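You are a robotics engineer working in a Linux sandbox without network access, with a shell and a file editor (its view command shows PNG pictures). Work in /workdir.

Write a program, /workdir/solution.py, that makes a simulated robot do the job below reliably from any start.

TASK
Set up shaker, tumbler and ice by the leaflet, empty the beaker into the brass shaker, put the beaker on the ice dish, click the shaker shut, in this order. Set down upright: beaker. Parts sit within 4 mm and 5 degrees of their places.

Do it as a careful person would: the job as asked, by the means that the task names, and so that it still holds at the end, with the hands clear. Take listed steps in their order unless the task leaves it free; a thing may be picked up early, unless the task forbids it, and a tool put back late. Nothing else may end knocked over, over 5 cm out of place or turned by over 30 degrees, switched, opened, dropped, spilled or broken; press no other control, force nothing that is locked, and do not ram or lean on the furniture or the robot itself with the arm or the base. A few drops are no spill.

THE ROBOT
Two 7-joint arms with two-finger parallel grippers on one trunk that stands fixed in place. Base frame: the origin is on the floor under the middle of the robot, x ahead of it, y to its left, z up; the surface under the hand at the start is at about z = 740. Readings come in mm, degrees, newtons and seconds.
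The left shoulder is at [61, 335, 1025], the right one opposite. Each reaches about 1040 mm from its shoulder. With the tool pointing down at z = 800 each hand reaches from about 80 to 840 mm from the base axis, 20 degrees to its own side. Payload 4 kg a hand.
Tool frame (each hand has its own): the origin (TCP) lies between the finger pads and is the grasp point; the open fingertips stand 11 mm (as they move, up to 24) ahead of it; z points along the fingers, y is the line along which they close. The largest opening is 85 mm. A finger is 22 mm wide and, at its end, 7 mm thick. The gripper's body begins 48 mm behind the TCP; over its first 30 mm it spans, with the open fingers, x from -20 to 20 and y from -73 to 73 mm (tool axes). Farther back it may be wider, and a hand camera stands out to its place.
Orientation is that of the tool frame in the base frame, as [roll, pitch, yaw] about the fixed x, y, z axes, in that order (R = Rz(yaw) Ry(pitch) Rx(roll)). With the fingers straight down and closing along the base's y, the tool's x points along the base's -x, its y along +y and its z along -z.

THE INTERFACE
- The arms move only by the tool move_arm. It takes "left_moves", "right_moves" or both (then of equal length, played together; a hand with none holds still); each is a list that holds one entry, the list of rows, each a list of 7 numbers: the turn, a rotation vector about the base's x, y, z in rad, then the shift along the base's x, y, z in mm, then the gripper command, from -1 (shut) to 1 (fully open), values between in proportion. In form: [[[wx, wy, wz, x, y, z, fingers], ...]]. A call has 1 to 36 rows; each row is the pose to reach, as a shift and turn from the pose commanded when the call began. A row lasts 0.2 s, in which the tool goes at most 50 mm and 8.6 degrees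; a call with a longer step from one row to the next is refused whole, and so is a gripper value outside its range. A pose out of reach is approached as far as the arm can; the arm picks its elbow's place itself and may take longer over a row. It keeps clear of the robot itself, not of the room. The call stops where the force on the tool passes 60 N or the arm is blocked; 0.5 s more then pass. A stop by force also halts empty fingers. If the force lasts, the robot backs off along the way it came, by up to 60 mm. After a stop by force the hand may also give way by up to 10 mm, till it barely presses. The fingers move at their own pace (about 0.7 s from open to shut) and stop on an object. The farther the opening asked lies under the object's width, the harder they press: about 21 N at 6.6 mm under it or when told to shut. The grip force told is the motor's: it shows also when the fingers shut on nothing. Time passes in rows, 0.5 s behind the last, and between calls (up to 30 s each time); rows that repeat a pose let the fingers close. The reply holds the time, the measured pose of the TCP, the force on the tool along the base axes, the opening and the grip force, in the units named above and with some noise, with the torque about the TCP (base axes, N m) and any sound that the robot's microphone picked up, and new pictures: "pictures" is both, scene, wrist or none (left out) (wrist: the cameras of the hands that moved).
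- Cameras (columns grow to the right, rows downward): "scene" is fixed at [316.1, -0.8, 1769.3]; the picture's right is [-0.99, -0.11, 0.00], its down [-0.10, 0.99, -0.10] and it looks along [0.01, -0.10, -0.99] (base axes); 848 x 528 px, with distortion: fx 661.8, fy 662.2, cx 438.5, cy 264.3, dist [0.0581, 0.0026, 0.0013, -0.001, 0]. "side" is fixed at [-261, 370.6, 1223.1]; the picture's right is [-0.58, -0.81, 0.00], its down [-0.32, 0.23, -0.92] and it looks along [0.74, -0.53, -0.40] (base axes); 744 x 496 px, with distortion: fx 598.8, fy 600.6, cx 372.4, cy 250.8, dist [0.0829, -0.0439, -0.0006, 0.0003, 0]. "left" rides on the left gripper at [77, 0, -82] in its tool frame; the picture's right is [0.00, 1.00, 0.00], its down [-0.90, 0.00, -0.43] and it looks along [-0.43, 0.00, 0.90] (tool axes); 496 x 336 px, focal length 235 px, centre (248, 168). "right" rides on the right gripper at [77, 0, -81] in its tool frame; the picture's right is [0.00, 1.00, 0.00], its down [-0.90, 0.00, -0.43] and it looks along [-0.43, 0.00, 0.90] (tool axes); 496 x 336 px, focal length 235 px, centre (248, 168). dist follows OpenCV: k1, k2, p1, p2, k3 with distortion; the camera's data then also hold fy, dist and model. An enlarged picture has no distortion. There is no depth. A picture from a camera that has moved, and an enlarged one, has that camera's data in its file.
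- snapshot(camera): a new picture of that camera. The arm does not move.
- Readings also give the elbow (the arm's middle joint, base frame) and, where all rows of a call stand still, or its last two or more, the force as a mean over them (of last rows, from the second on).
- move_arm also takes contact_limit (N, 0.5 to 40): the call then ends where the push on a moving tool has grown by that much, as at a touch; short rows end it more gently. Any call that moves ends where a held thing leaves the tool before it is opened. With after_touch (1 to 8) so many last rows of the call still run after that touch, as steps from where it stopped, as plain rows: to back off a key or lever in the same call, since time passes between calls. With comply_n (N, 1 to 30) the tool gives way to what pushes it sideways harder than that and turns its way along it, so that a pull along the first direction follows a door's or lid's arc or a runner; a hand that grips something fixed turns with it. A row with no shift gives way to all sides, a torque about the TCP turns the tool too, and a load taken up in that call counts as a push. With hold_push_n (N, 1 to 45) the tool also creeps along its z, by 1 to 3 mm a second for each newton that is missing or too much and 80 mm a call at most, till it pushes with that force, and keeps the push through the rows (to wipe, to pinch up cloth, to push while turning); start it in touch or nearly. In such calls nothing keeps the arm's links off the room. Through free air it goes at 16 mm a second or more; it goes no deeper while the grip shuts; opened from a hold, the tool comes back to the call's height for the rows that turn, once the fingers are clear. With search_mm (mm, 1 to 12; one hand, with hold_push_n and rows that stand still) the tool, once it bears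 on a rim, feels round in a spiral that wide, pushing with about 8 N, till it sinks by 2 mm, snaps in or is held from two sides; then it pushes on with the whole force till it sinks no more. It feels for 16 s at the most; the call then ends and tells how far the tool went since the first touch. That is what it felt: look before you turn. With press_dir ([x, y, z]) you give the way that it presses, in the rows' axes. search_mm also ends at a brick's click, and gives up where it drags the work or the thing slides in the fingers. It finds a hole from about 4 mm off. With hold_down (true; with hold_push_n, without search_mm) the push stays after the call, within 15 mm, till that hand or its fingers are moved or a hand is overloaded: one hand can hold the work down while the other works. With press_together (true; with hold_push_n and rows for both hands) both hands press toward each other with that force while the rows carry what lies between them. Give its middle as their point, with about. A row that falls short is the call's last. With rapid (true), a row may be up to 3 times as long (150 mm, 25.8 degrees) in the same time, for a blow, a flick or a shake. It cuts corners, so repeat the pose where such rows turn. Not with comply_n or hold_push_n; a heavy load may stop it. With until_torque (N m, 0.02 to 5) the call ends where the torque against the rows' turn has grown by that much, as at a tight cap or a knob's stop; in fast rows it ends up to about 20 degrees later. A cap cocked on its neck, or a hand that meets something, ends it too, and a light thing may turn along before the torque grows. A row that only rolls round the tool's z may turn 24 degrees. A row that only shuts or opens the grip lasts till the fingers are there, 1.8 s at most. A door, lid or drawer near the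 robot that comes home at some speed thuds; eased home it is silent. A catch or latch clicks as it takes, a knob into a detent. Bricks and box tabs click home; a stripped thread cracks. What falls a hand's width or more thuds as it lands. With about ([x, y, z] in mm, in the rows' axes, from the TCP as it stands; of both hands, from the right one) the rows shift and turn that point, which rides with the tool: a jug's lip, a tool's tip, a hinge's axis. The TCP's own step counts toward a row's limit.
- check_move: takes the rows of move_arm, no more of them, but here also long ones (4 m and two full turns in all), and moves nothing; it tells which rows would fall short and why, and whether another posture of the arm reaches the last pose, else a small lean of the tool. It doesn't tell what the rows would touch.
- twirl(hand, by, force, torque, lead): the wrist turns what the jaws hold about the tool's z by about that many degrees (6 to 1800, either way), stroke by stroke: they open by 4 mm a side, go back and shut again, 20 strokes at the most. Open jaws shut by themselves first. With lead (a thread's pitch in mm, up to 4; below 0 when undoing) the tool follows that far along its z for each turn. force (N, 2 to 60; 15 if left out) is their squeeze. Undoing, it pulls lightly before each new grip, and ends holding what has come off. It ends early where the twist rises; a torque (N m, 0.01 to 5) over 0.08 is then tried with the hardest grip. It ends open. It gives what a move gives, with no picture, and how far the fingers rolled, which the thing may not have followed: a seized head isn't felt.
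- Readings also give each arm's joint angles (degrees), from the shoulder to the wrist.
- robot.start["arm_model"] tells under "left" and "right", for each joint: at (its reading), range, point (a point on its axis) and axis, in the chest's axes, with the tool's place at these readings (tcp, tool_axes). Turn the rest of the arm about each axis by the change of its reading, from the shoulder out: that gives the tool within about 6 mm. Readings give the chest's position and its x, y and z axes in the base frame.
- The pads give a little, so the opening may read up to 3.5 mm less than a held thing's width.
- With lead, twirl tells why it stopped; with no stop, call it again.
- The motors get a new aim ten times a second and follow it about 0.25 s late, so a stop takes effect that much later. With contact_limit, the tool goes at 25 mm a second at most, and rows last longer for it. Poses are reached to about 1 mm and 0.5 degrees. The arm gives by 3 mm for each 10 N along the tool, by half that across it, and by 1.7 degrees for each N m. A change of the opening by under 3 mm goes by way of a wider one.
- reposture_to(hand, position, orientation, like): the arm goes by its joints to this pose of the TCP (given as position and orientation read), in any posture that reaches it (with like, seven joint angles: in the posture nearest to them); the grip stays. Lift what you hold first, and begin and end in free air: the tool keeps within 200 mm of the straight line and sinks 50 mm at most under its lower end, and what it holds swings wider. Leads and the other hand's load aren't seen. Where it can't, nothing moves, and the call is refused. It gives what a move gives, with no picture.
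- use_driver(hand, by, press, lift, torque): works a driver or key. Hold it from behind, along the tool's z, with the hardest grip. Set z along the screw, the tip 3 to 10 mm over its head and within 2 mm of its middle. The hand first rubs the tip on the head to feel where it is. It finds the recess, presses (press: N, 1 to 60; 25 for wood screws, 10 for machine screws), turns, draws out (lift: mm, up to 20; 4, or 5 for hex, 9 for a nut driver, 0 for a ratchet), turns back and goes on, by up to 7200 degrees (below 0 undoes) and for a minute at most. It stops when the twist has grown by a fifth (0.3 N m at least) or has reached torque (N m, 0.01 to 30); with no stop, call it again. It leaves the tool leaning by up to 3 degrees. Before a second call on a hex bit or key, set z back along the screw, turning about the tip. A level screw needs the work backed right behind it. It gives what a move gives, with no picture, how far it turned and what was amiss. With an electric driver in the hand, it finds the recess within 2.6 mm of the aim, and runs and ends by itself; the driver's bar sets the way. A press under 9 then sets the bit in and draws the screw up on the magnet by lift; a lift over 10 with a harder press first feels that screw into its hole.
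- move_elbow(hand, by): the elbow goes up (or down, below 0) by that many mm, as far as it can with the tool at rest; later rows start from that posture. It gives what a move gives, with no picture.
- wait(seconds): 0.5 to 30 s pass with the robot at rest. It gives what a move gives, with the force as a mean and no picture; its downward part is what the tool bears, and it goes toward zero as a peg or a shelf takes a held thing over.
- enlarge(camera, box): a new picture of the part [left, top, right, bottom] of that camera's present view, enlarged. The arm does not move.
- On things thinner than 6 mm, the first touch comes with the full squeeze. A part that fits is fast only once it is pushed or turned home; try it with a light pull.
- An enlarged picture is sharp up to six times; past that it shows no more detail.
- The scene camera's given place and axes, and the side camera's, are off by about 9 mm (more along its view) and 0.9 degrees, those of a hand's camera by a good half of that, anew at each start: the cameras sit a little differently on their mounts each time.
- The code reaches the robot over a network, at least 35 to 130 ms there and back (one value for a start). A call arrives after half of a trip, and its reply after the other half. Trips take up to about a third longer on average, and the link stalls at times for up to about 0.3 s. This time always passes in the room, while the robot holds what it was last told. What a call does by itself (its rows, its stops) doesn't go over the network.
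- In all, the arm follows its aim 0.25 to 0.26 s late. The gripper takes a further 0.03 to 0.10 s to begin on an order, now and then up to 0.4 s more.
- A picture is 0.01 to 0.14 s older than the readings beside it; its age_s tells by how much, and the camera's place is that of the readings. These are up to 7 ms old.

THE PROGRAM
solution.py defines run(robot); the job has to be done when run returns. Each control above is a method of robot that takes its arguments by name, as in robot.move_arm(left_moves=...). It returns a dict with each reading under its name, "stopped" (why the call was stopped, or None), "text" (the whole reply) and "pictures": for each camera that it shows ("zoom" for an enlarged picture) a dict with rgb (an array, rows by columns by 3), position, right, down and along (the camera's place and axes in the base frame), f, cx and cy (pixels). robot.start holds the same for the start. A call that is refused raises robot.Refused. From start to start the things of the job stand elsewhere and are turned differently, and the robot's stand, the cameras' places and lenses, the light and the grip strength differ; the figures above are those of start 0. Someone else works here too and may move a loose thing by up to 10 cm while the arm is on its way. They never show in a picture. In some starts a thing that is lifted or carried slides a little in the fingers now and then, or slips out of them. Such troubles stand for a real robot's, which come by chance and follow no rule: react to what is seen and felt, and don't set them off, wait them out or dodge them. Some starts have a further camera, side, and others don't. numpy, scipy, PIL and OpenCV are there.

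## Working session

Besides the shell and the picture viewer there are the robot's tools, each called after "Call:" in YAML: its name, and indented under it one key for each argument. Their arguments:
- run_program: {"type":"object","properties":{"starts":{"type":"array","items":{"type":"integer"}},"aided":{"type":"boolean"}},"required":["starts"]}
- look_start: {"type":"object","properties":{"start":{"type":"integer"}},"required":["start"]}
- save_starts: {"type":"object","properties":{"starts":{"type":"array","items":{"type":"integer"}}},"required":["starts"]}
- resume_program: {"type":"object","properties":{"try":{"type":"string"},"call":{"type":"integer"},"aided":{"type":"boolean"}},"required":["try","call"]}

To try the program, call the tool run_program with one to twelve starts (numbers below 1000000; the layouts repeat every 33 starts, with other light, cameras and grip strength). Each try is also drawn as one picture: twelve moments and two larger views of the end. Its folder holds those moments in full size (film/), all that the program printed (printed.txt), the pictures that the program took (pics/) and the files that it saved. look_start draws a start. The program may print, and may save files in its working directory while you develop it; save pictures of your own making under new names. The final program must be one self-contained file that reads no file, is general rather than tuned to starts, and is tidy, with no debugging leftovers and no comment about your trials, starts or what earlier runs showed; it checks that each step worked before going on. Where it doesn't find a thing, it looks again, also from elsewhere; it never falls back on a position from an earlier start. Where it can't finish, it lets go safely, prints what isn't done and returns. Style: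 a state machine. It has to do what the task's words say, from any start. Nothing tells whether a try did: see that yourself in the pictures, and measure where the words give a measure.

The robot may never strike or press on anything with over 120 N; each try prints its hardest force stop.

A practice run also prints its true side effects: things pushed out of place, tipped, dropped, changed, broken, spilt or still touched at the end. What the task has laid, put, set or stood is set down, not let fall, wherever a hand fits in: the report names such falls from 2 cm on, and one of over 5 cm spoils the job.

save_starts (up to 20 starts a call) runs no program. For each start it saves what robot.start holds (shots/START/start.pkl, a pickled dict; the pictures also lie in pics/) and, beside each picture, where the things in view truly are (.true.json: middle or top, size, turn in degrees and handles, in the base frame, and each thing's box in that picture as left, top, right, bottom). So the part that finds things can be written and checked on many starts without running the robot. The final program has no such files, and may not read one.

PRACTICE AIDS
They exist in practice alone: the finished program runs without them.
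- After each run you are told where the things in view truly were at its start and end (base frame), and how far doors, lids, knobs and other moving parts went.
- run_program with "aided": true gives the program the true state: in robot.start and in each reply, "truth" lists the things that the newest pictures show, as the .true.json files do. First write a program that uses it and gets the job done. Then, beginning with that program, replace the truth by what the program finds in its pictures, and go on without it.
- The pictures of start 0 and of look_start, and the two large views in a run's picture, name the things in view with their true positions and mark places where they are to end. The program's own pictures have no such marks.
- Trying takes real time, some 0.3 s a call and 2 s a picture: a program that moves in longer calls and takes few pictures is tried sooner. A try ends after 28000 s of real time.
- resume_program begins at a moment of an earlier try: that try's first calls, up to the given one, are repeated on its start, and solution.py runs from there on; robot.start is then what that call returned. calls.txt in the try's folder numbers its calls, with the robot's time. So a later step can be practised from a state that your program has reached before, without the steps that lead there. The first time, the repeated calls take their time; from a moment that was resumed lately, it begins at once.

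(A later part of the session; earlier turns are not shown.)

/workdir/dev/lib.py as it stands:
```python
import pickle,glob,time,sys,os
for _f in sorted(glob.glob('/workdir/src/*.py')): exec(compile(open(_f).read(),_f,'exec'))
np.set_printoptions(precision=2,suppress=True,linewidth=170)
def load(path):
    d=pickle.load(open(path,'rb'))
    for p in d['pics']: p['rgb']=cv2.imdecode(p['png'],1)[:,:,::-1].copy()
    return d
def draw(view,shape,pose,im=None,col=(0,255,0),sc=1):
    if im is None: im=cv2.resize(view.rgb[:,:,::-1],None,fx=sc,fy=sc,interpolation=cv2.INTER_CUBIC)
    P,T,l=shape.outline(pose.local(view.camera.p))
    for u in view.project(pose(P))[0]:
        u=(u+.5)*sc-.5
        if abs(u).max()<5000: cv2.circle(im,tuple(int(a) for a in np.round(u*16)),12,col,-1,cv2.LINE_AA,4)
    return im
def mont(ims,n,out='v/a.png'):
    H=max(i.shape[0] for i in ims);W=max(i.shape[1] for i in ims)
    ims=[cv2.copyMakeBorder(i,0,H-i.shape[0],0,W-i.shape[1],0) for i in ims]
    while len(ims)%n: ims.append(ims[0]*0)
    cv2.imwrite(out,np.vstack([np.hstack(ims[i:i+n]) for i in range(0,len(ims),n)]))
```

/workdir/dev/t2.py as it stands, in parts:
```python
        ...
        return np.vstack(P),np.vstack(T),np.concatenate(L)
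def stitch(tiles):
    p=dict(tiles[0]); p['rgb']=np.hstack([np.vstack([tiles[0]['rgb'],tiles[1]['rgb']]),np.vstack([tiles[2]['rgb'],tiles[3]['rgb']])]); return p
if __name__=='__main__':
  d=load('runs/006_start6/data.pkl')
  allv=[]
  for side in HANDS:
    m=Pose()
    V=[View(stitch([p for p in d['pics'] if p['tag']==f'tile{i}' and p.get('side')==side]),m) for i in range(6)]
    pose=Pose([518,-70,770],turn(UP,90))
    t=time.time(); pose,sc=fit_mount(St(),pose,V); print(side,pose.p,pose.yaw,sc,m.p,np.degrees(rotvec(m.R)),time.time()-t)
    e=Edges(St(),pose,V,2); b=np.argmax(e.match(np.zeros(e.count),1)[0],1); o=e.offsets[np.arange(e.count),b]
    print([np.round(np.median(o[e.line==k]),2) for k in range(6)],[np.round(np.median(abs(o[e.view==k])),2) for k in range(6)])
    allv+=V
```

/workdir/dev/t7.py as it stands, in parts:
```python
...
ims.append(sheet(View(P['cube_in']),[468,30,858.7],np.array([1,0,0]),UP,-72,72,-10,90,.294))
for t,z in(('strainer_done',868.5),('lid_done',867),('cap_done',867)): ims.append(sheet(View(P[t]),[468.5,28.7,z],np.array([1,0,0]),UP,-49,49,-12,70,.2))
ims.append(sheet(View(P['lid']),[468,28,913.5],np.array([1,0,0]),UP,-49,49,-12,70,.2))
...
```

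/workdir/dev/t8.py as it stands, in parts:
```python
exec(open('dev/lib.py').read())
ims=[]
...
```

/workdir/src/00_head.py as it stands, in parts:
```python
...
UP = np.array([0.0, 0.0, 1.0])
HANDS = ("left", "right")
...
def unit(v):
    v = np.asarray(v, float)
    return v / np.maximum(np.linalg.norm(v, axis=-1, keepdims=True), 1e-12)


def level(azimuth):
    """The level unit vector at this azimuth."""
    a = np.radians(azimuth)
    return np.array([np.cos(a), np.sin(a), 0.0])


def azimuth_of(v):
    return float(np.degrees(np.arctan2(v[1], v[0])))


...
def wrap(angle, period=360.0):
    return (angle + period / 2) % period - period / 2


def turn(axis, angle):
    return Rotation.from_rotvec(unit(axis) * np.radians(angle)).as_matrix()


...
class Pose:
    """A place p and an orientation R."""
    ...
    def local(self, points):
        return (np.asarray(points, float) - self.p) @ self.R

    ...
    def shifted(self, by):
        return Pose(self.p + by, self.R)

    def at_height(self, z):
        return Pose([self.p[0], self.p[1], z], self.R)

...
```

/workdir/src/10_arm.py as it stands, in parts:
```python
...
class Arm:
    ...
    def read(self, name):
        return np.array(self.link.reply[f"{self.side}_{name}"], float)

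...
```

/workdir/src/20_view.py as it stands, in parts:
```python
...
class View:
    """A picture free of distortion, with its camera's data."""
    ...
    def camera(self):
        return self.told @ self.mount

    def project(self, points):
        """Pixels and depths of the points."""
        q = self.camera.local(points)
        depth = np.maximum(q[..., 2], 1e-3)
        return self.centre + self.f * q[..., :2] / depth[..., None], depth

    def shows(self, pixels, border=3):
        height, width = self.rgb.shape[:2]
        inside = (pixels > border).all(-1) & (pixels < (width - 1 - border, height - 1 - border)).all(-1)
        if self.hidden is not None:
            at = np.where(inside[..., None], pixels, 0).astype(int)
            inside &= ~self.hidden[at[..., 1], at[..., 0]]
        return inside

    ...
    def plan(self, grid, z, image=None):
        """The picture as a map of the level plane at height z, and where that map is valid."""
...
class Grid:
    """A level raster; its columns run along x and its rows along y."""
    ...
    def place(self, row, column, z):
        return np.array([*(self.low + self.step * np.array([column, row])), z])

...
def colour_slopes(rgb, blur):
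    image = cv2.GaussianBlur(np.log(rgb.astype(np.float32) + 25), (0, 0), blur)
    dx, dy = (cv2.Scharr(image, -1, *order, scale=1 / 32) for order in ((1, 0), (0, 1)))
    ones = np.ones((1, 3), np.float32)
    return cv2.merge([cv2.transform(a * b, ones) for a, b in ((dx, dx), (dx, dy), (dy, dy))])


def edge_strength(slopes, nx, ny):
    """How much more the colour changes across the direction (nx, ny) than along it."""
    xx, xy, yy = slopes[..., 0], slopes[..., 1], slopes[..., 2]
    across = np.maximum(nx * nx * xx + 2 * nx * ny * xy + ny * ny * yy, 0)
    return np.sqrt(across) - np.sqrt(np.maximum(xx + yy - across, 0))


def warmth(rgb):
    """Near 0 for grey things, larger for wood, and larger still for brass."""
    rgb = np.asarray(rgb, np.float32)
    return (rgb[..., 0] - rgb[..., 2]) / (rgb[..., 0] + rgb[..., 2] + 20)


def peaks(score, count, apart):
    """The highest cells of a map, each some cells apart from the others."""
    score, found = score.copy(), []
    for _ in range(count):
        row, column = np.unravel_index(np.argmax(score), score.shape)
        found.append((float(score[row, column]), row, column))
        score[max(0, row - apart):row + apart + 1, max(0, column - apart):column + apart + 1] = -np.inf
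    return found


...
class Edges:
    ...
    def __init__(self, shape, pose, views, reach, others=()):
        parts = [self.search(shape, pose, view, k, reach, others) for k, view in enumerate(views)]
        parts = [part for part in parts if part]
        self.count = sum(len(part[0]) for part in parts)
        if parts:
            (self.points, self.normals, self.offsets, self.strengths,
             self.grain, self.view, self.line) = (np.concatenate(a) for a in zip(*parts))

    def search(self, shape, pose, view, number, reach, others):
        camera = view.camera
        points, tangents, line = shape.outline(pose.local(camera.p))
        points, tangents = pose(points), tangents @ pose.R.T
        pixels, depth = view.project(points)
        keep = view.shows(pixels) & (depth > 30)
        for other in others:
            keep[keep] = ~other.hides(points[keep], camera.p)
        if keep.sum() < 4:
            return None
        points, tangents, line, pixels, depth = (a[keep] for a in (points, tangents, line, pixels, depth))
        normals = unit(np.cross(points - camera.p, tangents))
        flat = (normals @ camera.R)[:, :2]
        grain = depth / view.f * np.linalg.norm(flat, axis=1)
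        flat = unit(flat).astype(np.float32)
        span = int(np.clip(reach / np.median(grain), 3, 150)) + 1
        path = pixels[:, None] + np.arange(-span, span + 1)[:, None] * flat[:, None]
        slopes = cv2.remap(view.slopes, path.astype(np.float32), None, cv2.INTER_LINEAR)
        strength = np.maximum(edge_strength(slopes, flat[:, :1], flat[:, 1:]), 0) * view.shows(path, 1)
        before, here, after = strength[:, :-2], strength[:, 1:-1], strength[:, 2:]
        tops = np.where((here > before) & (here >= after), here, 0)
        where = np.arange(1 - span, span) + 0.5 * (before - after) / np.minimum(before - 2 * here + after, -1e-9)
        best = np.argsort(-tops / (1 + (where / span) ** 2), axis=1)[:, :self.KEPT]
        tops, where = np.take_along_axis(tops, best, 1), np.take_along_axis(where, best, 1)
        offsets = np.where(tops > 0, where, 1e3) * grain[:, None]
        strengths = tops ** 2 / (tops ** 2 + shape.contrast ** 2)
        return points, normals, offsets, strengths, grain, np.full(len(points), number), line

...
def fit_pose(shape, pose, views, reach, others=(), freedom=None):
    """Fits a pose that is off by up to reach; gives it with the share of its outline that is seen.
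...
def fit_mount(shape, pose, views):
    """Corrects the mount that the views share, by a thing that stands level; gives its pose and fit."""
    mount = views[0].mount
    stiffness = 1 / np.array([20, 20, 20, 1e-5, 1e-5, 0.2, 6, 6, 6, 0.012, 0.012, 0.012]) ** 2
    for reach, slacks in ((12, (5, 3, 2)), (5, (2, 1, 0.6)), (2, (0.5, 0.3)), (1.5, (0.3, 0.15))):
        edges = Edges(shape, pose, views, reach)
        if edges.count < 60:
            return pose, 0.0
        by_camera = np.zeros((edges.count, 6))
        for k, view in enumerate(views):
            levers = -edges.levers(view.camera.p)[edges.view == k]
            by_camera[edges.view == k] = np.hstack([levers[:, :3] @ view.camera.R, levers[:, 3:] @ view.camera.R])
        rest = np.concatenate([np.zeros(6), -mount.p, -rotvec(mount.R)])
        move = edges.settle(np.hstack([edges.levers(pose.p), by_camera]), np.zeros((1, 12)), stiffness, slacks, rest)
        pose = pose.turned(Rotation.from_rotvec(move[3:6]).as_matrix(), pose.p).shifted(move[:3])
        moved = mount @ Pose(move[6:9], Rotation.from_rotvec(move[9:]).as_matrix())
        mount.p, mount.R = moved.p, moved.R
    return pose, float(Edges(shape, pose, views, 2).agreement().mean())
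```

View /workdir/v/a.png

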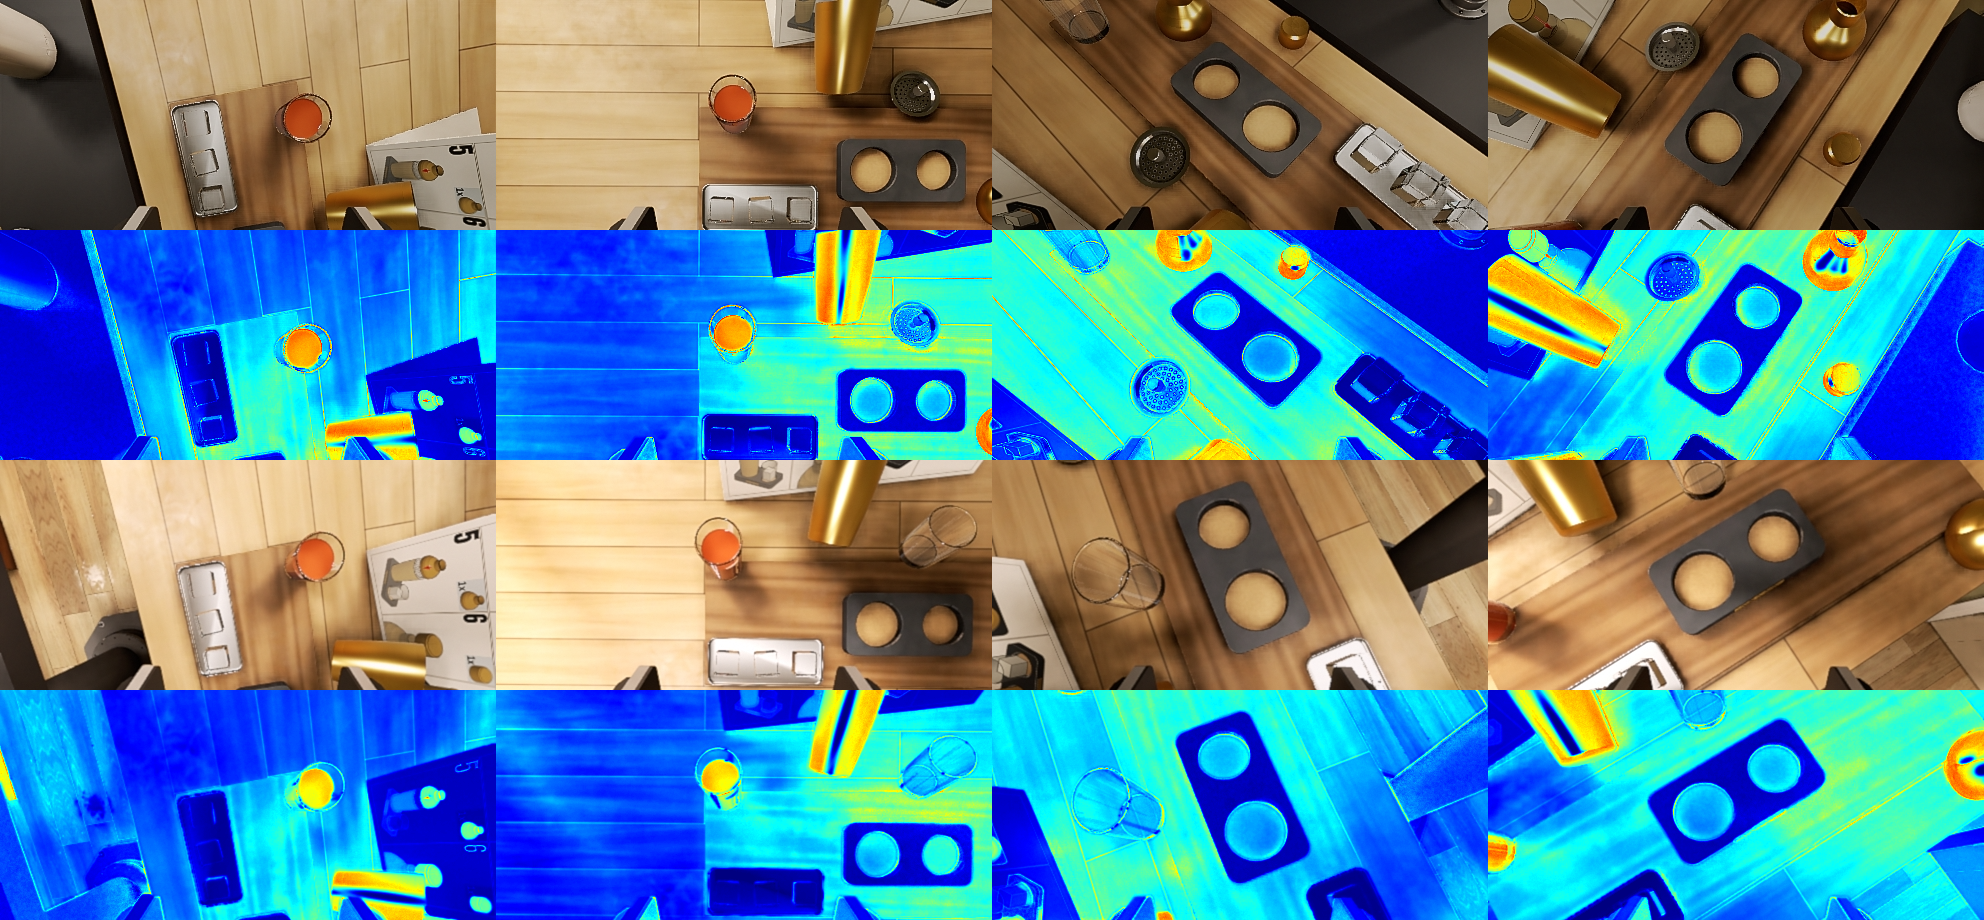

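```bash
cd /workdir; cat > src/30_shapes.py <<'E'
# ---------------------------------------------------------------- shapes
# A shape's origin is the middle of its foot. Its outline, as seen from an eye in its own frame,
# is a set of points with their tangents; its distance is below zero inside it.

def circle(radius, z, count=None, x=0.0):
    count = count or int(max(16, radius * 1.5))
    a = (np.arange(count) + 0.5) * 2 * np.pi / count
    return (np.column_stack([x + radius * np.cos(a), radius * np.sin(a), np.full(count, z)]),
            np.column_stack([-np.sin(a), np.cos(a), np.zeros(count)]))


def stroke(start, end, spacing=4.0):
    start, end = np.array(start, float), np.array(end, float)
    count = int(np.linalg.norm(end - start) / spacing) + 2
    return np.linspace(start, end, count), np.tile(unit(end - start), (count, 1))


def joined(lines):
    return np.vstack([line[0] for line in lines]), np.vstack([line[1] for line in lines])


def only(line, keep):
    return line[0][keep], line[1][keep]


def oblong(half_x, half_y, corner, z):
    """A level rounded oblong, run anticlockwise."""
    x, y = half_x - corner, half_y - corner
    points, tangents = circle(corner, z, 12)
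    corners = (points + np.sign(points) * [x, y, 0], tangents)
    return joined([corners, stroke([half_x, -y, z], [half_x, y, z]), stroke([x, half_y, z], [-x, half_y, z]),
                   stroke([-half_x, y, z], [-half_x, -y, z]), stroke([-x, -half_y, z], [x, -half_y, z])])


def facing(line, eye):
    """How far the eye stands on the outer side of each point of a level, anticlockwise line."""
    return ((eye - line[0]) * np.cross(line[1], UP)).sum(1)


class Block:
    """A shape that fills a box."""

    contrast = 0.04
    clear = False

    def __init__(self, length, width, height):
        self.half = np.array([length, width, height]) / 2
        self.height, self.middle = height, UP * height / 2
        self.radius = float(np.hypot(length, width) / 2)

    def distance(self, points):
        out = np.abs(points - self.middle) - self.half
        return np.linalg.norm(np.maximum(out, 0), axis=-1) + np.minimum(out.max(-1), 0)


class Stand(Block):
    """The slate stand; its wells are given by their place along it and their radius."""

    WELLS = {"shaker": (48.0, 36.0), "tumbler": (-54.0, 31.8)}
    FLOOR = 7.8

    def outline(self, eye):
        rim = oblong(100, 50, 13, 18.5)
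        lines = [only(rim, facing(rim, eye) < 0)]
        for x, radius in self.WELLS.values():
            lip, floor = circle(radius + 0.7, 18.3, x=x), circle(radius, self.FLOOR - 0.3, x=x)
            lines += [only(lip, facing(lip, eye) > 0.08 * eye[2]), only(floor, facing(floor, eye) < -0.05 * eye[2])]
        return joined(lines)


class Dish(Block):
    FLOOR = 4.0

    def outline(self, eye):
        return oblong(94.5, 38.5, 14, 8)


class Cube(Block):
    contrast = 0.02
    clear = True

    def outline(self, eye):
        seen, lines = eye - self.middle, []
        for along, a, b in ((0, 1, 2), (1, 2, 0), (2, 0, 1)):
            for sa, sb in ((1, 1), (1, -1), (-1, 1), (-1, -1)):
                if sa * seen[a] > 18.5 or sb * seen[b] > 18.5:
                    mid = self.middle + 17.7 * (sa * np.eye(3)[a] + sb * np.eye(3)[b])
                    lines.append(stroke(mid - 14 * np.eye(3)[along], mid + 14 * np.eye(3)[along], 3))
        return joined(lines) if lines else (np.zeros((0, 3)), np.zeros((0, 3)))


class Leaflet:
    """The card on its easel; its origin is the middle of its lower edge, and it leans back along x."""

    contrast, clear, radius, height = 0.04, False, 210.0, 265.0
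    SLOPE = np.array([135.0, 0.0, 265.0])
    middle = SLOPE / 4

    def outline(self, eye):
        side = np.array([0, 210.0, 0])
        return joined([stroke(-side, side, 6)] + [stroke(s * side, s * side + self.SLOPE / 2, 6) for s in (1, -1)])

    def distance(self, points):
        x, y, z = np.moveaxis(points, -1, 0)
        out = np.stack([points @ unit([-self.SLOPE[2], 0, self.SLOPE[0]]), np.abs(y) - 210, z - 265, x - 200], -1)
        return np.linalg.norm(np.maximum(out, 0), axis=-1) + np.minimum(out.max(-1), 0)


class Round:
    """A body of revolution, by its profile of (radius, height) and the rings that show as edges.

    An open vessel has a wall of the given thickness above a floor of the given height.
    """

    def __init__(self, profile, rings, clear=False, wall=None, floor=0.0):
        self.profile, self.rings = np.array(profile, float), rings
        self.clear, self.wall, self.floor = clear, wall, floor
        self.contrast = 0.03 if clear else 0.04
        self.radius, self.height = self.profile.max(0)
        self.middle = UP * self.height / 2
        steps = np.diff(self.profile, axis=0)
        self.normals = np.vstack([[0, -1], unit(np.column_stack([steps[:, 1], -steps[:, 0]])), [0, 1]])

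    def radius_at(self, z):
        return np.interp(z, self.profile[:, 1], self.profile[:, 0])

    def outline(self, eye):
        lines = [circle(*ring) for ring in self.rings]
        for k, corner in enumerate(self.profile):
            if tuple(corner) not in self.rings:
                ring = circle(*corner)
                out, up = facing(ring, eye), eye[2] - corner[1]
                below, above = (out * n[0] + up * n[1] for n in self.normals[k:k + 2])
                lines.append(only(ring, below * above < 0))
        for a, b, normal in zip(self.profile, self.profile[1:], self.normals[1:]):
            if normal[0] > 0.3 and b[1] - a[1] > 4:
                cosine = (a[0] - normal[1] / normal[0] * (eye[2] - a[1])) / max(np.hypot(*eye[:2]), 1e-6)
                for side in (1, -1) if abs(cosine) < 0.95 else ():
                    out = level(azimuth_of(eye) + side * np.degrees(np.arccos(cosine)))
                    line = stroke(a[0] * out + a[1] * UP, b[0] * out + b[1] * UP)
                    lines.append(only(line, slice(1, -1)))
        points, tangents = joined(lines)
        ray = points[:, None] + np.geomspace(1.5, 110, 16)[:, None] * unit(eye - points)[:, None]
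        z = ray[..., 2]
        inside = (np.hypot(ray[..., 0], ray[..., 1]) < self.radius_at(z) - 0.5) & (z > 0.2) & (z < self.height - 0.2)
        return only((points, tangents), ~inside.any(1))

    def distance(self, points, hollow=False):
        r, z = np.hypot(points[..., 0], points[..., 1]), points[..., 2]
        corners = np.vstack([[0, 0], self.profile, [0, self.height]])
        here, least = np.stack([r, z], -1), np.inf
        for a, b in zip(corners, corners[1:]):
            part = np.clip((here - a) @ (b - a) / ((b - a) @ (b - a)), 0, 1)
            least = np.minimum(least, np.linalg.norm(here - a - part[..., None] * (b - a), axis=-1))
        outer = self.radius_at(z)
        solid = np.where((r < outer) & (z > 0) & (z < self.height), -least, least)
        if not (hollow and self.wall):
            return solid
        inner = outer - self.wall - r
        within = np.minimum(np.hypot(inner, np.maximum(z - self.height, 0)), z - self.floor)
        return np.where((inner > 0) & (z > self.floor), within, np.maximum(solid, -self.wall))


SHAPES = {
    "board": Block(660, 210, 10),
    "stand": Stand(200, 100, 20),
    "dish": Dish(190, 78, 9),
    "cube": Cube(37, 37, 37),
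    "leaflet": Leaflet(),
    "shaker": Round([(33.0, 0), (34.2, 3), (41, 118)], [(41, 118), (39.3, 118)], wall=3, floor=3.5),
    "tumbler": Round([(30, 0), (33, 71)], [(33, 71), (30.7, 71)], clear=True, wall=3, floor=8),
    "beaker": Round([(26, 0), (29, 111)], [(29, 111), (26.7, 111)], clear=True, wall=3, floor=7),
    "strainer": Round([(36, 0), (37.5, 7), (41, 7.5), (41, 8.7), (5, 8.8), (5, 14), (8, 14.5), (8, 26), (6.5, 27)],
                      [(41, 8.7), (35.5, 8.7), (8, 26)]),
    "lid": Round([(43.8, 0), (44.3, 11.5), (41, 20.5), (33, 31.5), (20, 41), (20, 58)], [(20, 58), (18.3, 58)]),
    "cap": Round([(23.2, 0), (23.2, 20.3), (20.3, 24)], [(23.2, 20.3), (20.3, 24)]),
}


class Thing:
    """Something on the table, where it was last seen."""

    def __init__(self, kind, pose, score=1.0):
        self.kind, self.shape, self.pose, self.score = kind, SHAPES[kind], pose, score

    @property
    def centre(self):
        return self.pose(self.shape.middle)

    def distance(self, points, **options):
        return self.shape.distance(self.pose.local(points), **options)

    def hides(self, points, eye):
        """Which of the points it keeps the eye from seeing."""
        rays = unit(eye - points)
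        nearest = ((self.centre - points) * rays).sum(1)
        size = np.hypot(self.shape.radius, self.shape.height / 2)
        hidden = np.linalg.norm(points + np.maximum(nearest, 0)[:, None] * rays - self.centre, axis=1) < size
        if hidden.any():
            along = np.maximum(nearest[hidden, None] + np.linspace(-size, size, 11), 3)
            probes = points[hidden, None] + along[..., None] * rays[hidden, None]
            hidden[hidden] = (self.distance(probes, **({"hollow": False} if isinstance(self.shape, Round) else {})) < -0.5).any(1)
        return hidden


# ---------------------------------------------------------------- the hand's shape, in the tool frame

CAMERA_PLACE = np.array([77.0, 0.0, -82.0])


def fingertip(opening):
    """How far the fingertips stand ahead of the TCP."""
    return float(np.sqrt(57 ** 2 - (opening / 2 - 6.2) ** 2) - 33)


def finger_parts(opening):
    """Pad, backing, joint and links of a finger on the +y side: a half width in x and corners (y, z)."""
    y, z = opening / 2, fingertip(opening)
    knuckle = np.array([np.interp(opening, [0, 37, 85], [58, 68, 73]), np.interp(opening, [0, 37, 85], [-68, -76, -90])])
    return [(11, [(y, z), (y + 7, z), (y + 7, z - 40), (y, z - 40)]),
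            (11, [(y + 7, z - 6), (y + 13.5, z - 7), (y + 13.5, z - 39), (y + 7, z - 39)]),
            (13.5, [(y + 13.5, z - 39), (y + 30, z - 46), (y + 31, z - 55), (y + 13.5, z - 56)]),
            (13.5, [(y + 31, z - 50), tuple(knuckle), tuple(knuckle - [13, 4]), (y + 18, z - 56)]),
            (19.5, [(y + 1, z - 43), (y + 13, z - 41), (19, -85), (7, -85)]),
            (20, [(0, -55), (24, -55), (38, -85), (0, -85)])]


def finger_mask(view, tool, opening, margin):
    """The pixels of a hand's view that its own fingers cover."""
    mask = np.zeros(view.rgb.shape[:2], np.uint8)
    for half, corners in finger_parts(opening):
        for side in (1, -1):
            points = np.array([[x, side * (y + dy), z + dz] for y, z in corners for x in (-half - margin, half + margin)
                               for dy in (-margin, margin) for dz in (-margin, margin)])
            pixels, depth = view.project(tool(points))
            pixels = np.clip(pixels[depth > 5], -2e4, 2e4).astype(np.int32)
            cv2.fillConvexPoly(mask, cv2.convexHull(pixels), 1)
    return mask > 0


def hand_body(opening):
    """Balls that fill the hand and the wrist, as centres and radii."""
    balls = []
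    for half, corners in finger_parts(opening):
        for a, b in zip(corners, corners[1:] + corners[:1]):
            for y, z in np.linspace(a, b, int(np.hypot(a[0] - b[0], a[1] - b[1]) / 9) + 1, endpoint=False):
                balls += [(x, side * y, z, 0) for x in (-half, 0, half) for side in (1, -1)]
    balls += [(0, 0, -112, 40), (0, 0, -145, 45), (0, 0, -185, 47), (0, 0, -230, 47), (0, 0, -275, 50), (0, 0, -315, 55)]
    balls += [(82 + x, y, -93 + x / 2, 18) for x in (-10, 10) for y in (-10, 10)] + [(55, 0, -125, 18)]
    balls += [(60, y, -185, 28) for y in (-25, 0, 25)] + [(-45, 0, -150, 28)]
    balls = np.array(balls, float)
    return balls[:, :3], balls[:, 3]


E
python3 - <<'E'
s=open('/workdir/src/20_view.py').read()
s=s.replace("""            (self.points, self.normals, self.offsets, self.strengths,
             self.grain, self.view, self.line) = (np.concatenate(a) for a in zip(*parts))""","""            self.points, self.normals, self.offsets, self.strengths, self.grain, self.view = (
                np.concatenate(a) for a in zip(*parts))""")
s=s.replace("points, tangents, line = shape.outline","points, tangents = shape.outline").replace("points, tangents, line, pixels, depth = (a[keep] for a in (points, tangents, line, pixels, depth))","points, tangents, pixels, depth = (a[keep] for a in (points, tangents, pixels, depth))").replace("np.full(len(points), number), line","np.full(len(points), number)")
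s=s.replace('''        camera = view.camera
        points, tangents = shape''','''        camera = view.camera
        pixel, depth = view.project(pose(shape.middle))
        if not view.shows(pixel, -view.f * (shape.radius + shape.height) / depth, masked=False):
            return None
        points, tangents = shape''')
s=s.replace("def shows(self, pixels, border=3):","def shows(self, pixels, border=3, masked=True):").replace("        if self.hidden is not None:\n            at = np.where","        if masked and self.hidden is not None:\n            at = np.where")
s=s.replace("stiffness = 1 / np.array([20, 20, 20, 1e-5","stiffness = 1 / np.array([20, 20, 1e-3, 1e-5")
s=s.replace('''def peaks(''','''def yellowness(rgb):
    """Larger for brass than for wood or the drink."""
    rgb = np.asarray(rgb, np.float32)
    return (rgb[..., 1] - rgb[..., 2]) / (rgb[..., 1] + rgb[..., 2] + 12)


def redness(rgb):
    """Larger for the drink than for anything else."""
    rgb = np.asarray(rgb, np.float32)
    return (rgb[..., 0] + rgb[..., 2] - 2 * rgb[..., 1]) / (rgb.sum(-1) + 40)


def peaks(''')
s=s.replace('"""Near 0 for grey things, larger for wood, and larger still for brass."""','"""Near 0 for grey things and larger for wood and brass."""')
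open('/workdir/src/20_view.py','w').write(s)
s=open('/workdir/dev/lib.py').read()
s=s.replace("P,T,l=shape","P,T=shape")
s+='''
def stitch(tiles):
    p=dict(tiles[0]); p['rgb']=np.hstack([np.vstack([tiles[0]['rgb'],tiles[1]['rgb']]),np.vstack([tiles[2]['rgb'],tiles[3]['rgb']])]); return p
KIND={'brass shaker':'shaker','low tumbler':'tumbler','big ice cube':'cube','beaker':'beaker','ice dish':'dish','strainer insert':'strainer','domed shaker lid':'lid','shaker cap':'cap','slate stand':'stand','leaflet':'leaflet','shaker board':'board'}
def prepare(s):
    d=load(f'data/s{s}.pkl'); st=Pose(*d['stand0']) if 'stand0' in d else Pose([518,-70,770],turn(UP,90)); st=st.at_height(750)
    views=[];ice=[]
    for side in HANDS:
        m=Pose();V=[];raw=[]
        for i in range(6):
            p=stitch([p for p in d['pics'] if p['tag']==f'tile{i}' and p.get('side')==side]); v=View(p,m); v.hidden=finger_mask(v,Pose(*p['tool']),p['width'],7); V.append(v); raw.append(p)
        st,sc=fit_mount(SHAPES['stand'],st,V)
        for v,p in zip(V,raw): v.hidden=finger_mask(v,Pose(*p['tool']),p['width'],2.5)
        views+=V
        for p in d['pics']:
            if p.get('side')==side and p['tag'][:-1]=='ice':
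                v=View(p,m); v.hidden=finger_mask(v,Pose(*p['tool']),p['width'],2.5); ice.append(v)
    T={}
    for t in d['truth']:
        if not any(np.linalg.norm(np.array(t['centre'])-u['centre'])<5 for u in T.get(KIND[t['name']],[])): T.setdefault(KIND[t['name']],[]).append(t)
    return st,views,ice,T
def crop(v,things,r,size=240):
    u,z=v.project(things[0].centre); h=v.f*r/z
    if not v.shows(u): return None
    sc=size/(2*h); M=np.array([[sc,0,size/2-sc*u[0]],[0,sc,size/2-sc*u[1]]]); im=cv2.warpAffine(v.rgb[:,:,::-1],M,(size,size),flags=cv2.INTER_CUBIC)
    for t in things:
      P,_=t.shape.outline(t.pose.local(v.camera.p)); U=v.project(t.pose(P))[0]
      for w in U[v.shows(U)]: cv2.circle(im,tuple(int(a) for a in np.round((M@[*w,1])*16)),10,(0,255,0),-1,cv2.LINE_AA,4)
    return im
'''
open('/workdir/dev/lib.py','w').write(s)
E
cat > src/40_find.py <<'E'
# ---------------------------------------------------------------- finding things

def blended(views, grid, z, feature):
    """A colour feature on the plane at height z, averaged over the views that show each place."""
    total, count = np.zeros(grid.size[::-1], np.float32), np.zeros(grid.size[::-1], np.float32)
    for view in views:
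        image, valid = view.plan(grid, z)
        total += feature(image) * valid
        count += valid
    return np.where(count > 0, total / np.maximum(count, 1), total.sum() / max(count.sum(), 1)).astype(np.float32)


def match_pattern(field, grid, z, pattern, size, yaws, count):
    """The places and yaws where the field is most like pattern(x, y), which is 1, -1 or, to ignore, 0."""
    half = int(size / grid.step)
    offsets = np.dstack(np.meshgrid(*[np.arange(-half, half + 1) * grid.step] * 2))
    scores = []
    for yaw in yaws:
        kernel = pattern(offsets @ level(yaw)[:2], offsets @ level(yaw + 90)[:2]).astype(np.float32)
        kernel = np.where(kernel > 0, 1 / (kernel > 0).sum(), kernel / (kernel < 0).sum()).astype(np.float32)
        scores.append(cv2.filter2D(field, -1, kernel))
    best = np.argmax(scores, 0)
    return [(score, Pose(grid.place(row, column, z), turn(UP, yaws[best[row, column]])))
            for score, row, column in peaks(np.max(scores, 0), count, int(30 / grid.step))]


def patch(half_x, half_y, border):
    return lambda x, y: (2.0 * ((abs(x) < half_x) & (abs(y) < half_y))
                         - ((abs(x) < half_x + border) & (abs(y) < half_y + border)))


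def greyness(rgb):
    return -np.clip(warmth(rgb), 0.05, 0.35)


def paleness(rgb):
    return greyness(rgb) + np.clip(np.asarray(rgb, np.float32)[..., 2] / 700, 0, 0.2)


def guess_stand(view, table):
    def pattern(x, y):
        wells = sum(np.hypot(x - at, y) < radius for at, radius in Stand.WELLS.values())
        return np.where(wells, -1, patch(100, 50, 8)(x, y))

    grid = Grid([100, -600], [950, 600], 4.0)
    field = blended([view], grid, table + 30, lambda rgb: greyness(rgb) - rgb[..., 0] / np.float32(900))
    return match_pattern(field, grid, table + 10, pattern, 125, np.arange(0, 360, 10), 1)[0]


class EdgeSpace:
    """For each height and direction, how well the views agree on a level edge at each place."""

    DIRECTIONS = 8

    def __init__(self, views, low, high, step, contrast):
        self.grid = Grid(low, high, step)
        self.heights = np.arange(low[2], high[2] + 2 * step, 2 * step)
        total = np.zeros((len(self.heights), self.DIRECTIONS, *self.grid.size[::-1]), np.float32)
        count = np.zeros((len(self.heights), 1, *self.grid.size[::-1]), np.float32)
        wide, middle = Grid(np.array(low[:2]) - 40, np.array(high[:2]) + 40, step / 2), self.heights.mean()
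        for view in views:
            image, valid = view.plan(wide, middle)
            slopes, eye = colour_slopes(image, 0.8), view.camera.p
            valid = cv2.erode(valid.astype(np.uint8), np.ones((7, 7))).astype(np.float32)
            maps = []
            for a in np.arange(self.DIRECTIONS) * np.pi / self.DIRECTIONS:
                strength = np.maximum(edge_strength(slopes, np.float32(np.cos(a)), np.float32(np.sin(a))), 0)
                strength = cv2.dilate(strength / (strength + contrast), np.ones((3, 3)))
                maps.append((cv2.blur(strength, (3, 3)) - 0.7 * cv2.blur(strength, (21, 21))) * valid)
            for k, z in enumerate(self.heights):
                scale = (eye[2] - middle) / (eye[2] - z)
                shift = (eye[:2] + scale * (self.grid.low - eye[:2]) - wide.low) / wide.step
                M = np.column_stack([2 * scale * np.eye(2), shift])
                for layer, source in zip([*total[k], count[k, 0]], maps + [valid]):
                    layer += cv2.warpAffine(source, M, self.grid.size, flags=cv2.INTER_LINEAR | cv2.WARP_INVERSE_MAP)
        self.space = np.pad(total / (count + 0.6), ((0, 0), (0, 0), (50, 50), (50, 50)))

    def match(self, line, poses, count):
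        """The best places for a line, which is tried in each of the poses' heights and orientations."""
        columns, rows = self.grid.size
        scores = np.zeros((len(poses), rows, columns), np.float32)
        for score, pose in zip(scores, poses):
            points, tangents = pose(line[0]), line[1] @ pose.R.T
            across = np.round(np.arctan2(-tangents[:, 0], tangents[:, 1]) / np.pi * self.DIRECTIONS).astype(int)
            layers = np.abs(points[:, 2:] - self.heights).argmin(1)
            for k, d, (x, y) in zip(layers, across, 50 + np.round(points[:, :2] / self.grid.step).astype(int)):
                score += self.space[k, d % self.DIRECTIONS, y:y + rows, x:x + columns]
        best = scores.argmax(0)
        return [poses[best[row, column]].shifted(self.grid.place(row, column, 0))
                for _, row, column in peaks(scores.max(0), count, int(14 / self.grid.step))]


def resting_poses(table, tilts):
    """Ways to stand on the table, on the board, or tilted across the board's edge."""
    poses = [Pose(UP * table), Pose(UP * (table + 10))]
    return poses + [Pose(UP * (table + 6), turn(level(a), tilt)) for tilt in tilts for a in range(0, 360, 45)]


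def looks_right(kind, pose, views):
    """From 0 to 1, how well the colours at this pose suit this kind of thing."""
    shape = SHAPES[kind]
    if kind in ("cube", "leaflet", "stand"):
        return 1.0
    if kind == "dish":
        probes = oblong(84, 29, 8, 5)[0]
    else:
        heights = {"shaker": (25, 50, 75), "tumbler": (15, 40), "beaker": (20, 40), "strainer": (6,), "lid": (18, 28), "cap": (12, 22)}
        probes = np.vstack([circle(0.8 * shape.radius_at(z), z, 16)[0] for z in heights[kind]])
    colours = np.vstack([view.colours(pose(probes)) for view in views])
    if len(colours) < 8:
        return 0.0
    yellow, red, warm = (float(np.median(feature(colours))) for feature in (yellowness, redness, warmth))
    print_features.append((kind, round(yellow, 2), round(red, 2), round(warm, 2)))
    brass = np.interp(yellow, [0.25, 0.42], [0, 1])
    suits = {"dish": np.interp(warm, [0.2, 0.35], [1, 0]), "strainer": 1 - 0.7 * brass, "beaker": 1.0,
             "tumbler": (1 - 0.7 * brass) * np.interp(red, [0.1, 0.2], [1, 0])}
    return float(suits.get(kind, brass))

print_features = []


class Search:
    """Looks for things of a kind in some views of one part of the table."""

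    TILTS = {"shaker": (11,), "tumbler": (9, 16), "beaker": (), "strainer": (7, 13), "lid": (9,), "cap": (16,)}

    def __init__(self, views, low, high, table):
        self.views, self.low, self.high, self.table = views, np.array(low[:2]), np.array(high[:2]), table
        self.grid, self.spaces = Grid(low, high, 4.0), {}

    def space(self, fine):
        if fine not in self.spaces:
            bottom, top, step, contrast = (33, 57, 1.4, 0.02) if fine else (8, 132, 2.2, 0.05)
            self.spaces[fine] = EdgeSpace(self.views, [*self.low, self.table + bottom], [*self.high, self.table + top], step, contrast)
        return self.spaces[fine]

    def match(self, z, feature, pattern, size, yaws, count):
        field = blended(self.views, self.grid, self.table + z, feature)
        return [pose for _, pose in match_pattern(field, self.grid, self.table + z, pattern, size, yaws, count)]

    def guesses(self, kind):
        """Rough poses, each with how far it may be off."""
        shape, table = SHAPES[kind], self.table
        if kind == "dish":
            found = self.match(14, paleness, patch(95, 39, 14), 125, np.arange(0, 180, 6), 4)
            return [(pose.at_height(table + z), 7) for pose in found for z in (0, 10)]
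        if kind == "leaflet":
            found = self.match(0, paleness, lambda x, y: np.sign(x) * (abs(x) < 30) * np.where(abs(y) < 210, 1, -(x > 0) * 1.0 * (abs(y) < 245)),
                               250, np.arange(-36, 37, 3), 3)
            return [(pose, 16) for pose in found]
        if kind == "cube":
            top = joined([stroke(turn(UP, a) @ [17.7, -14, 36.2], turn(UP, a) @ [17.7, 14, 36.2], 3.5) for a in range(0, 360, 90)])
            poses = [Pose(UP * (table + z), turn(UP, yaw)) for z in (0, 10, 14, 18) for yaw in np.arange(0, 90, 7.5)]
            return [(pose, 4) for pose in self.space(True).match(top, poses, 10)]
        rings = joined([circle(*ring, 28) for ring in shape.rings + ([(44, 8)] if kind == "lid" else [])])
        found = [(pose, 5) for pose in self.space(False).match(rings, resting_poses(table, self.TILTS[kind]), 6)]
        if kind == "shaker":
            for spot in self.match(45, yellowness, patch(55, 36, 22), 100, np.arange(0, 180, 10), 2):
                for tilt, z in ((87, 37), (55, 59)):
                    for yaw in (spot.yaw, spot.yaw + 180):
                        R = turn(level(yaw + 90), tilt)
                        found.append((Pose(spot.at_height(table + z).p - R @ shape.middle, R), 16))
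        return found

    def find(self, kind, others):
        """The things of this kind that may be there, the likeliest first."""
        shape, found = SHAPES[kind], []
        opaque = [other for other in others if not other.shape.clear and other.kind not in ("board", "stand", "dish")]
        freedom = {"leaflet": [30, 30, 0.1, 0.01, 0.01, 10], "dish": [20, 20, 6, 5, 5, 10], "cube": [10, 10, 4, 6, 6, 15]}.get(kind)
        for guess, reach in self.guesses(kind):
            if clashes(Thing(kind, guess), others):
                continue
            pose, score = fit_pose(shape, guess, self.views, reach, opaque, freedom)
            if reach > 10:
                pose, score = fit_pose(shape, pose, self.views, 6, opaque, freedom)
            thing = Thing(kind, pose, score * looks_right(kind, pose, self.views))
            if not clashes(thing, others):
                found.append(thing)
        return sorted(found, key=lambda thing: -thing.score)


def clashes(thing, others):
    """Whether the thing would take up the room of another one."""
    for other in others:
        if other.kind == "board" or {thing.kind, other.kind} in ({"dish", "cube"}, {"dish", "beaker"}):
            continue
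        a, b = sorted((thing, other), key=lambda one: one.shape.radius)
        gap = min(b.distance(point) for point in (a.centre, np.append(a.centre[:2], b.centre[2])))
        if gap < (-5 if b.kind == "leaflet" else 8):
            return True
    return False


E
cat > dev/t9.py <<'E'
exec(open('dev/lib.py').read())
ims=[]
for s in sys.argv[1:]:
    t0=time.time(); st,views,ice,T=prepare(s); print('==',s,st.p,round(time.time()-t0,1))
    S=Search(views,st.p[:2]-[230,470],st.p[:2]+[330,470],740)
    others=[Thing('stand',st)]
    for kind in('leaflet','dish','shaker','beaker','lid','strainer','tumbler','cap','cube'):
        t0=time.time(); print_features.clear(); F=S.find(kind,others); n=3 if kind=='cube' else 1
        keep=[]
        for f in F:
            if not any(np.linalg.norm(f.centre-k.centre)<25 for k in keep): keep.append(f)
        o=''
        for f in keep[:n]:
            t=min(T.get(kind,[{'centre':[0,0,0],'tilt':0,'yaw':0}]),key=lambda t:np.linalg.norm(f.centre-t['centre']))
            o+=f" {f.score:.2f} err {(f.centre-t['centre']).round(1)} tilt {f.pose.tilt:.0f}/{t['tilt']}"+(f" yaw {wrap(f.pose.yaw-t['yaw'],90):.1f}" if kind in('cube','dish','leaflet') else '')
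            others.append(f)
        print_features.clear(); looks_right(kind,keep[0].pose,views)
        print(kind,o,'next',[round(f.score,2) for f in keep[n:n+2]],print_features[0][1:] if print_features else '',round(time.time()-t0,1))
        if s==sys.argv[1]:
            c=[crop(v,keep[:n],{'leaflet':260,'dish':110,'cube':100}.get(kind,keep[0].shape.radius+keep[0].shape.height/3+5)) for v in views]; c=[a for a in c if a is not None]; ims+=(c[:1]+c[-3:]+c*4)[:4]
mont(ims,8)
E
python3 dev/t9.py 33 63 45 56 6
```

```text
== 33 [ 369.18 -120.72  750.  ] 6.3Traceback (most recent call last):
  File "/workdir/dev/t9.py", line 8, in <module>
    t0=time.time(); print_features.clear(); F=S.find(kind,others); n=3 if kind=='cube' else 1
                                              ~~~~~~^^^^^^^^^^^^^
  File "/workdir/src/40_find.py", line 170, in find
    for guess, reach in self.guesses(kind):
                        ~~~~~~~~~~~~^^^^^^
  File "/workdir/src/40_find.py", line 148, in guesses
    found = self.match(0, paleness, lambda x, y: np.sign(x) * (abs(x) < 30) * np.where(abs(y) < 210, 1, -(x > 0) * 1.0 * (abs(y) < 245)),
                       250, np.arange(-36, 37, 3), 3)
  File "/workdir/src/40_find.py", line 139, in match
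    return [pose for _, pose in match_pattern(field, self.grid, self.table + z, pattern, size, yaws, count)]
                                ~~~~~~~~~~~~~^^^^^^^^^^^^^^^^^^^^^^^^^^^^^^^^^^^^^^^^^^^^^^^^^^^^^^^^^^^^^^
  File "/workdir/src/40_find.py", line 19, in match_pattern
    kernel = pattern(offsets @ level(yaw)[:2], offsets @ level(yaw + 90)[:2]).astype(np.float32)
             ~~~~~~~^^^^^^^^^^^^^^^^^^^^^^^^^^^^^^^^^^^^^^^^^^^^^^^^^^^^^^^^^
  File "/workdir/src/40_find.py", line 148, in <lambda>
    found = self.match(0, paleness, lambda x, y: np.sign(x) * (abs(x) < 30) * np.where(abs(y) < 210, 1, -(x > 0) * 1.0 * (abs(y) < 245)),
                                                                                                        ^^^^^^^^
TypeError: The numpy boolean negative, the `-` operator, is not supported, use the `~` operator or the logical_not function instead.
```

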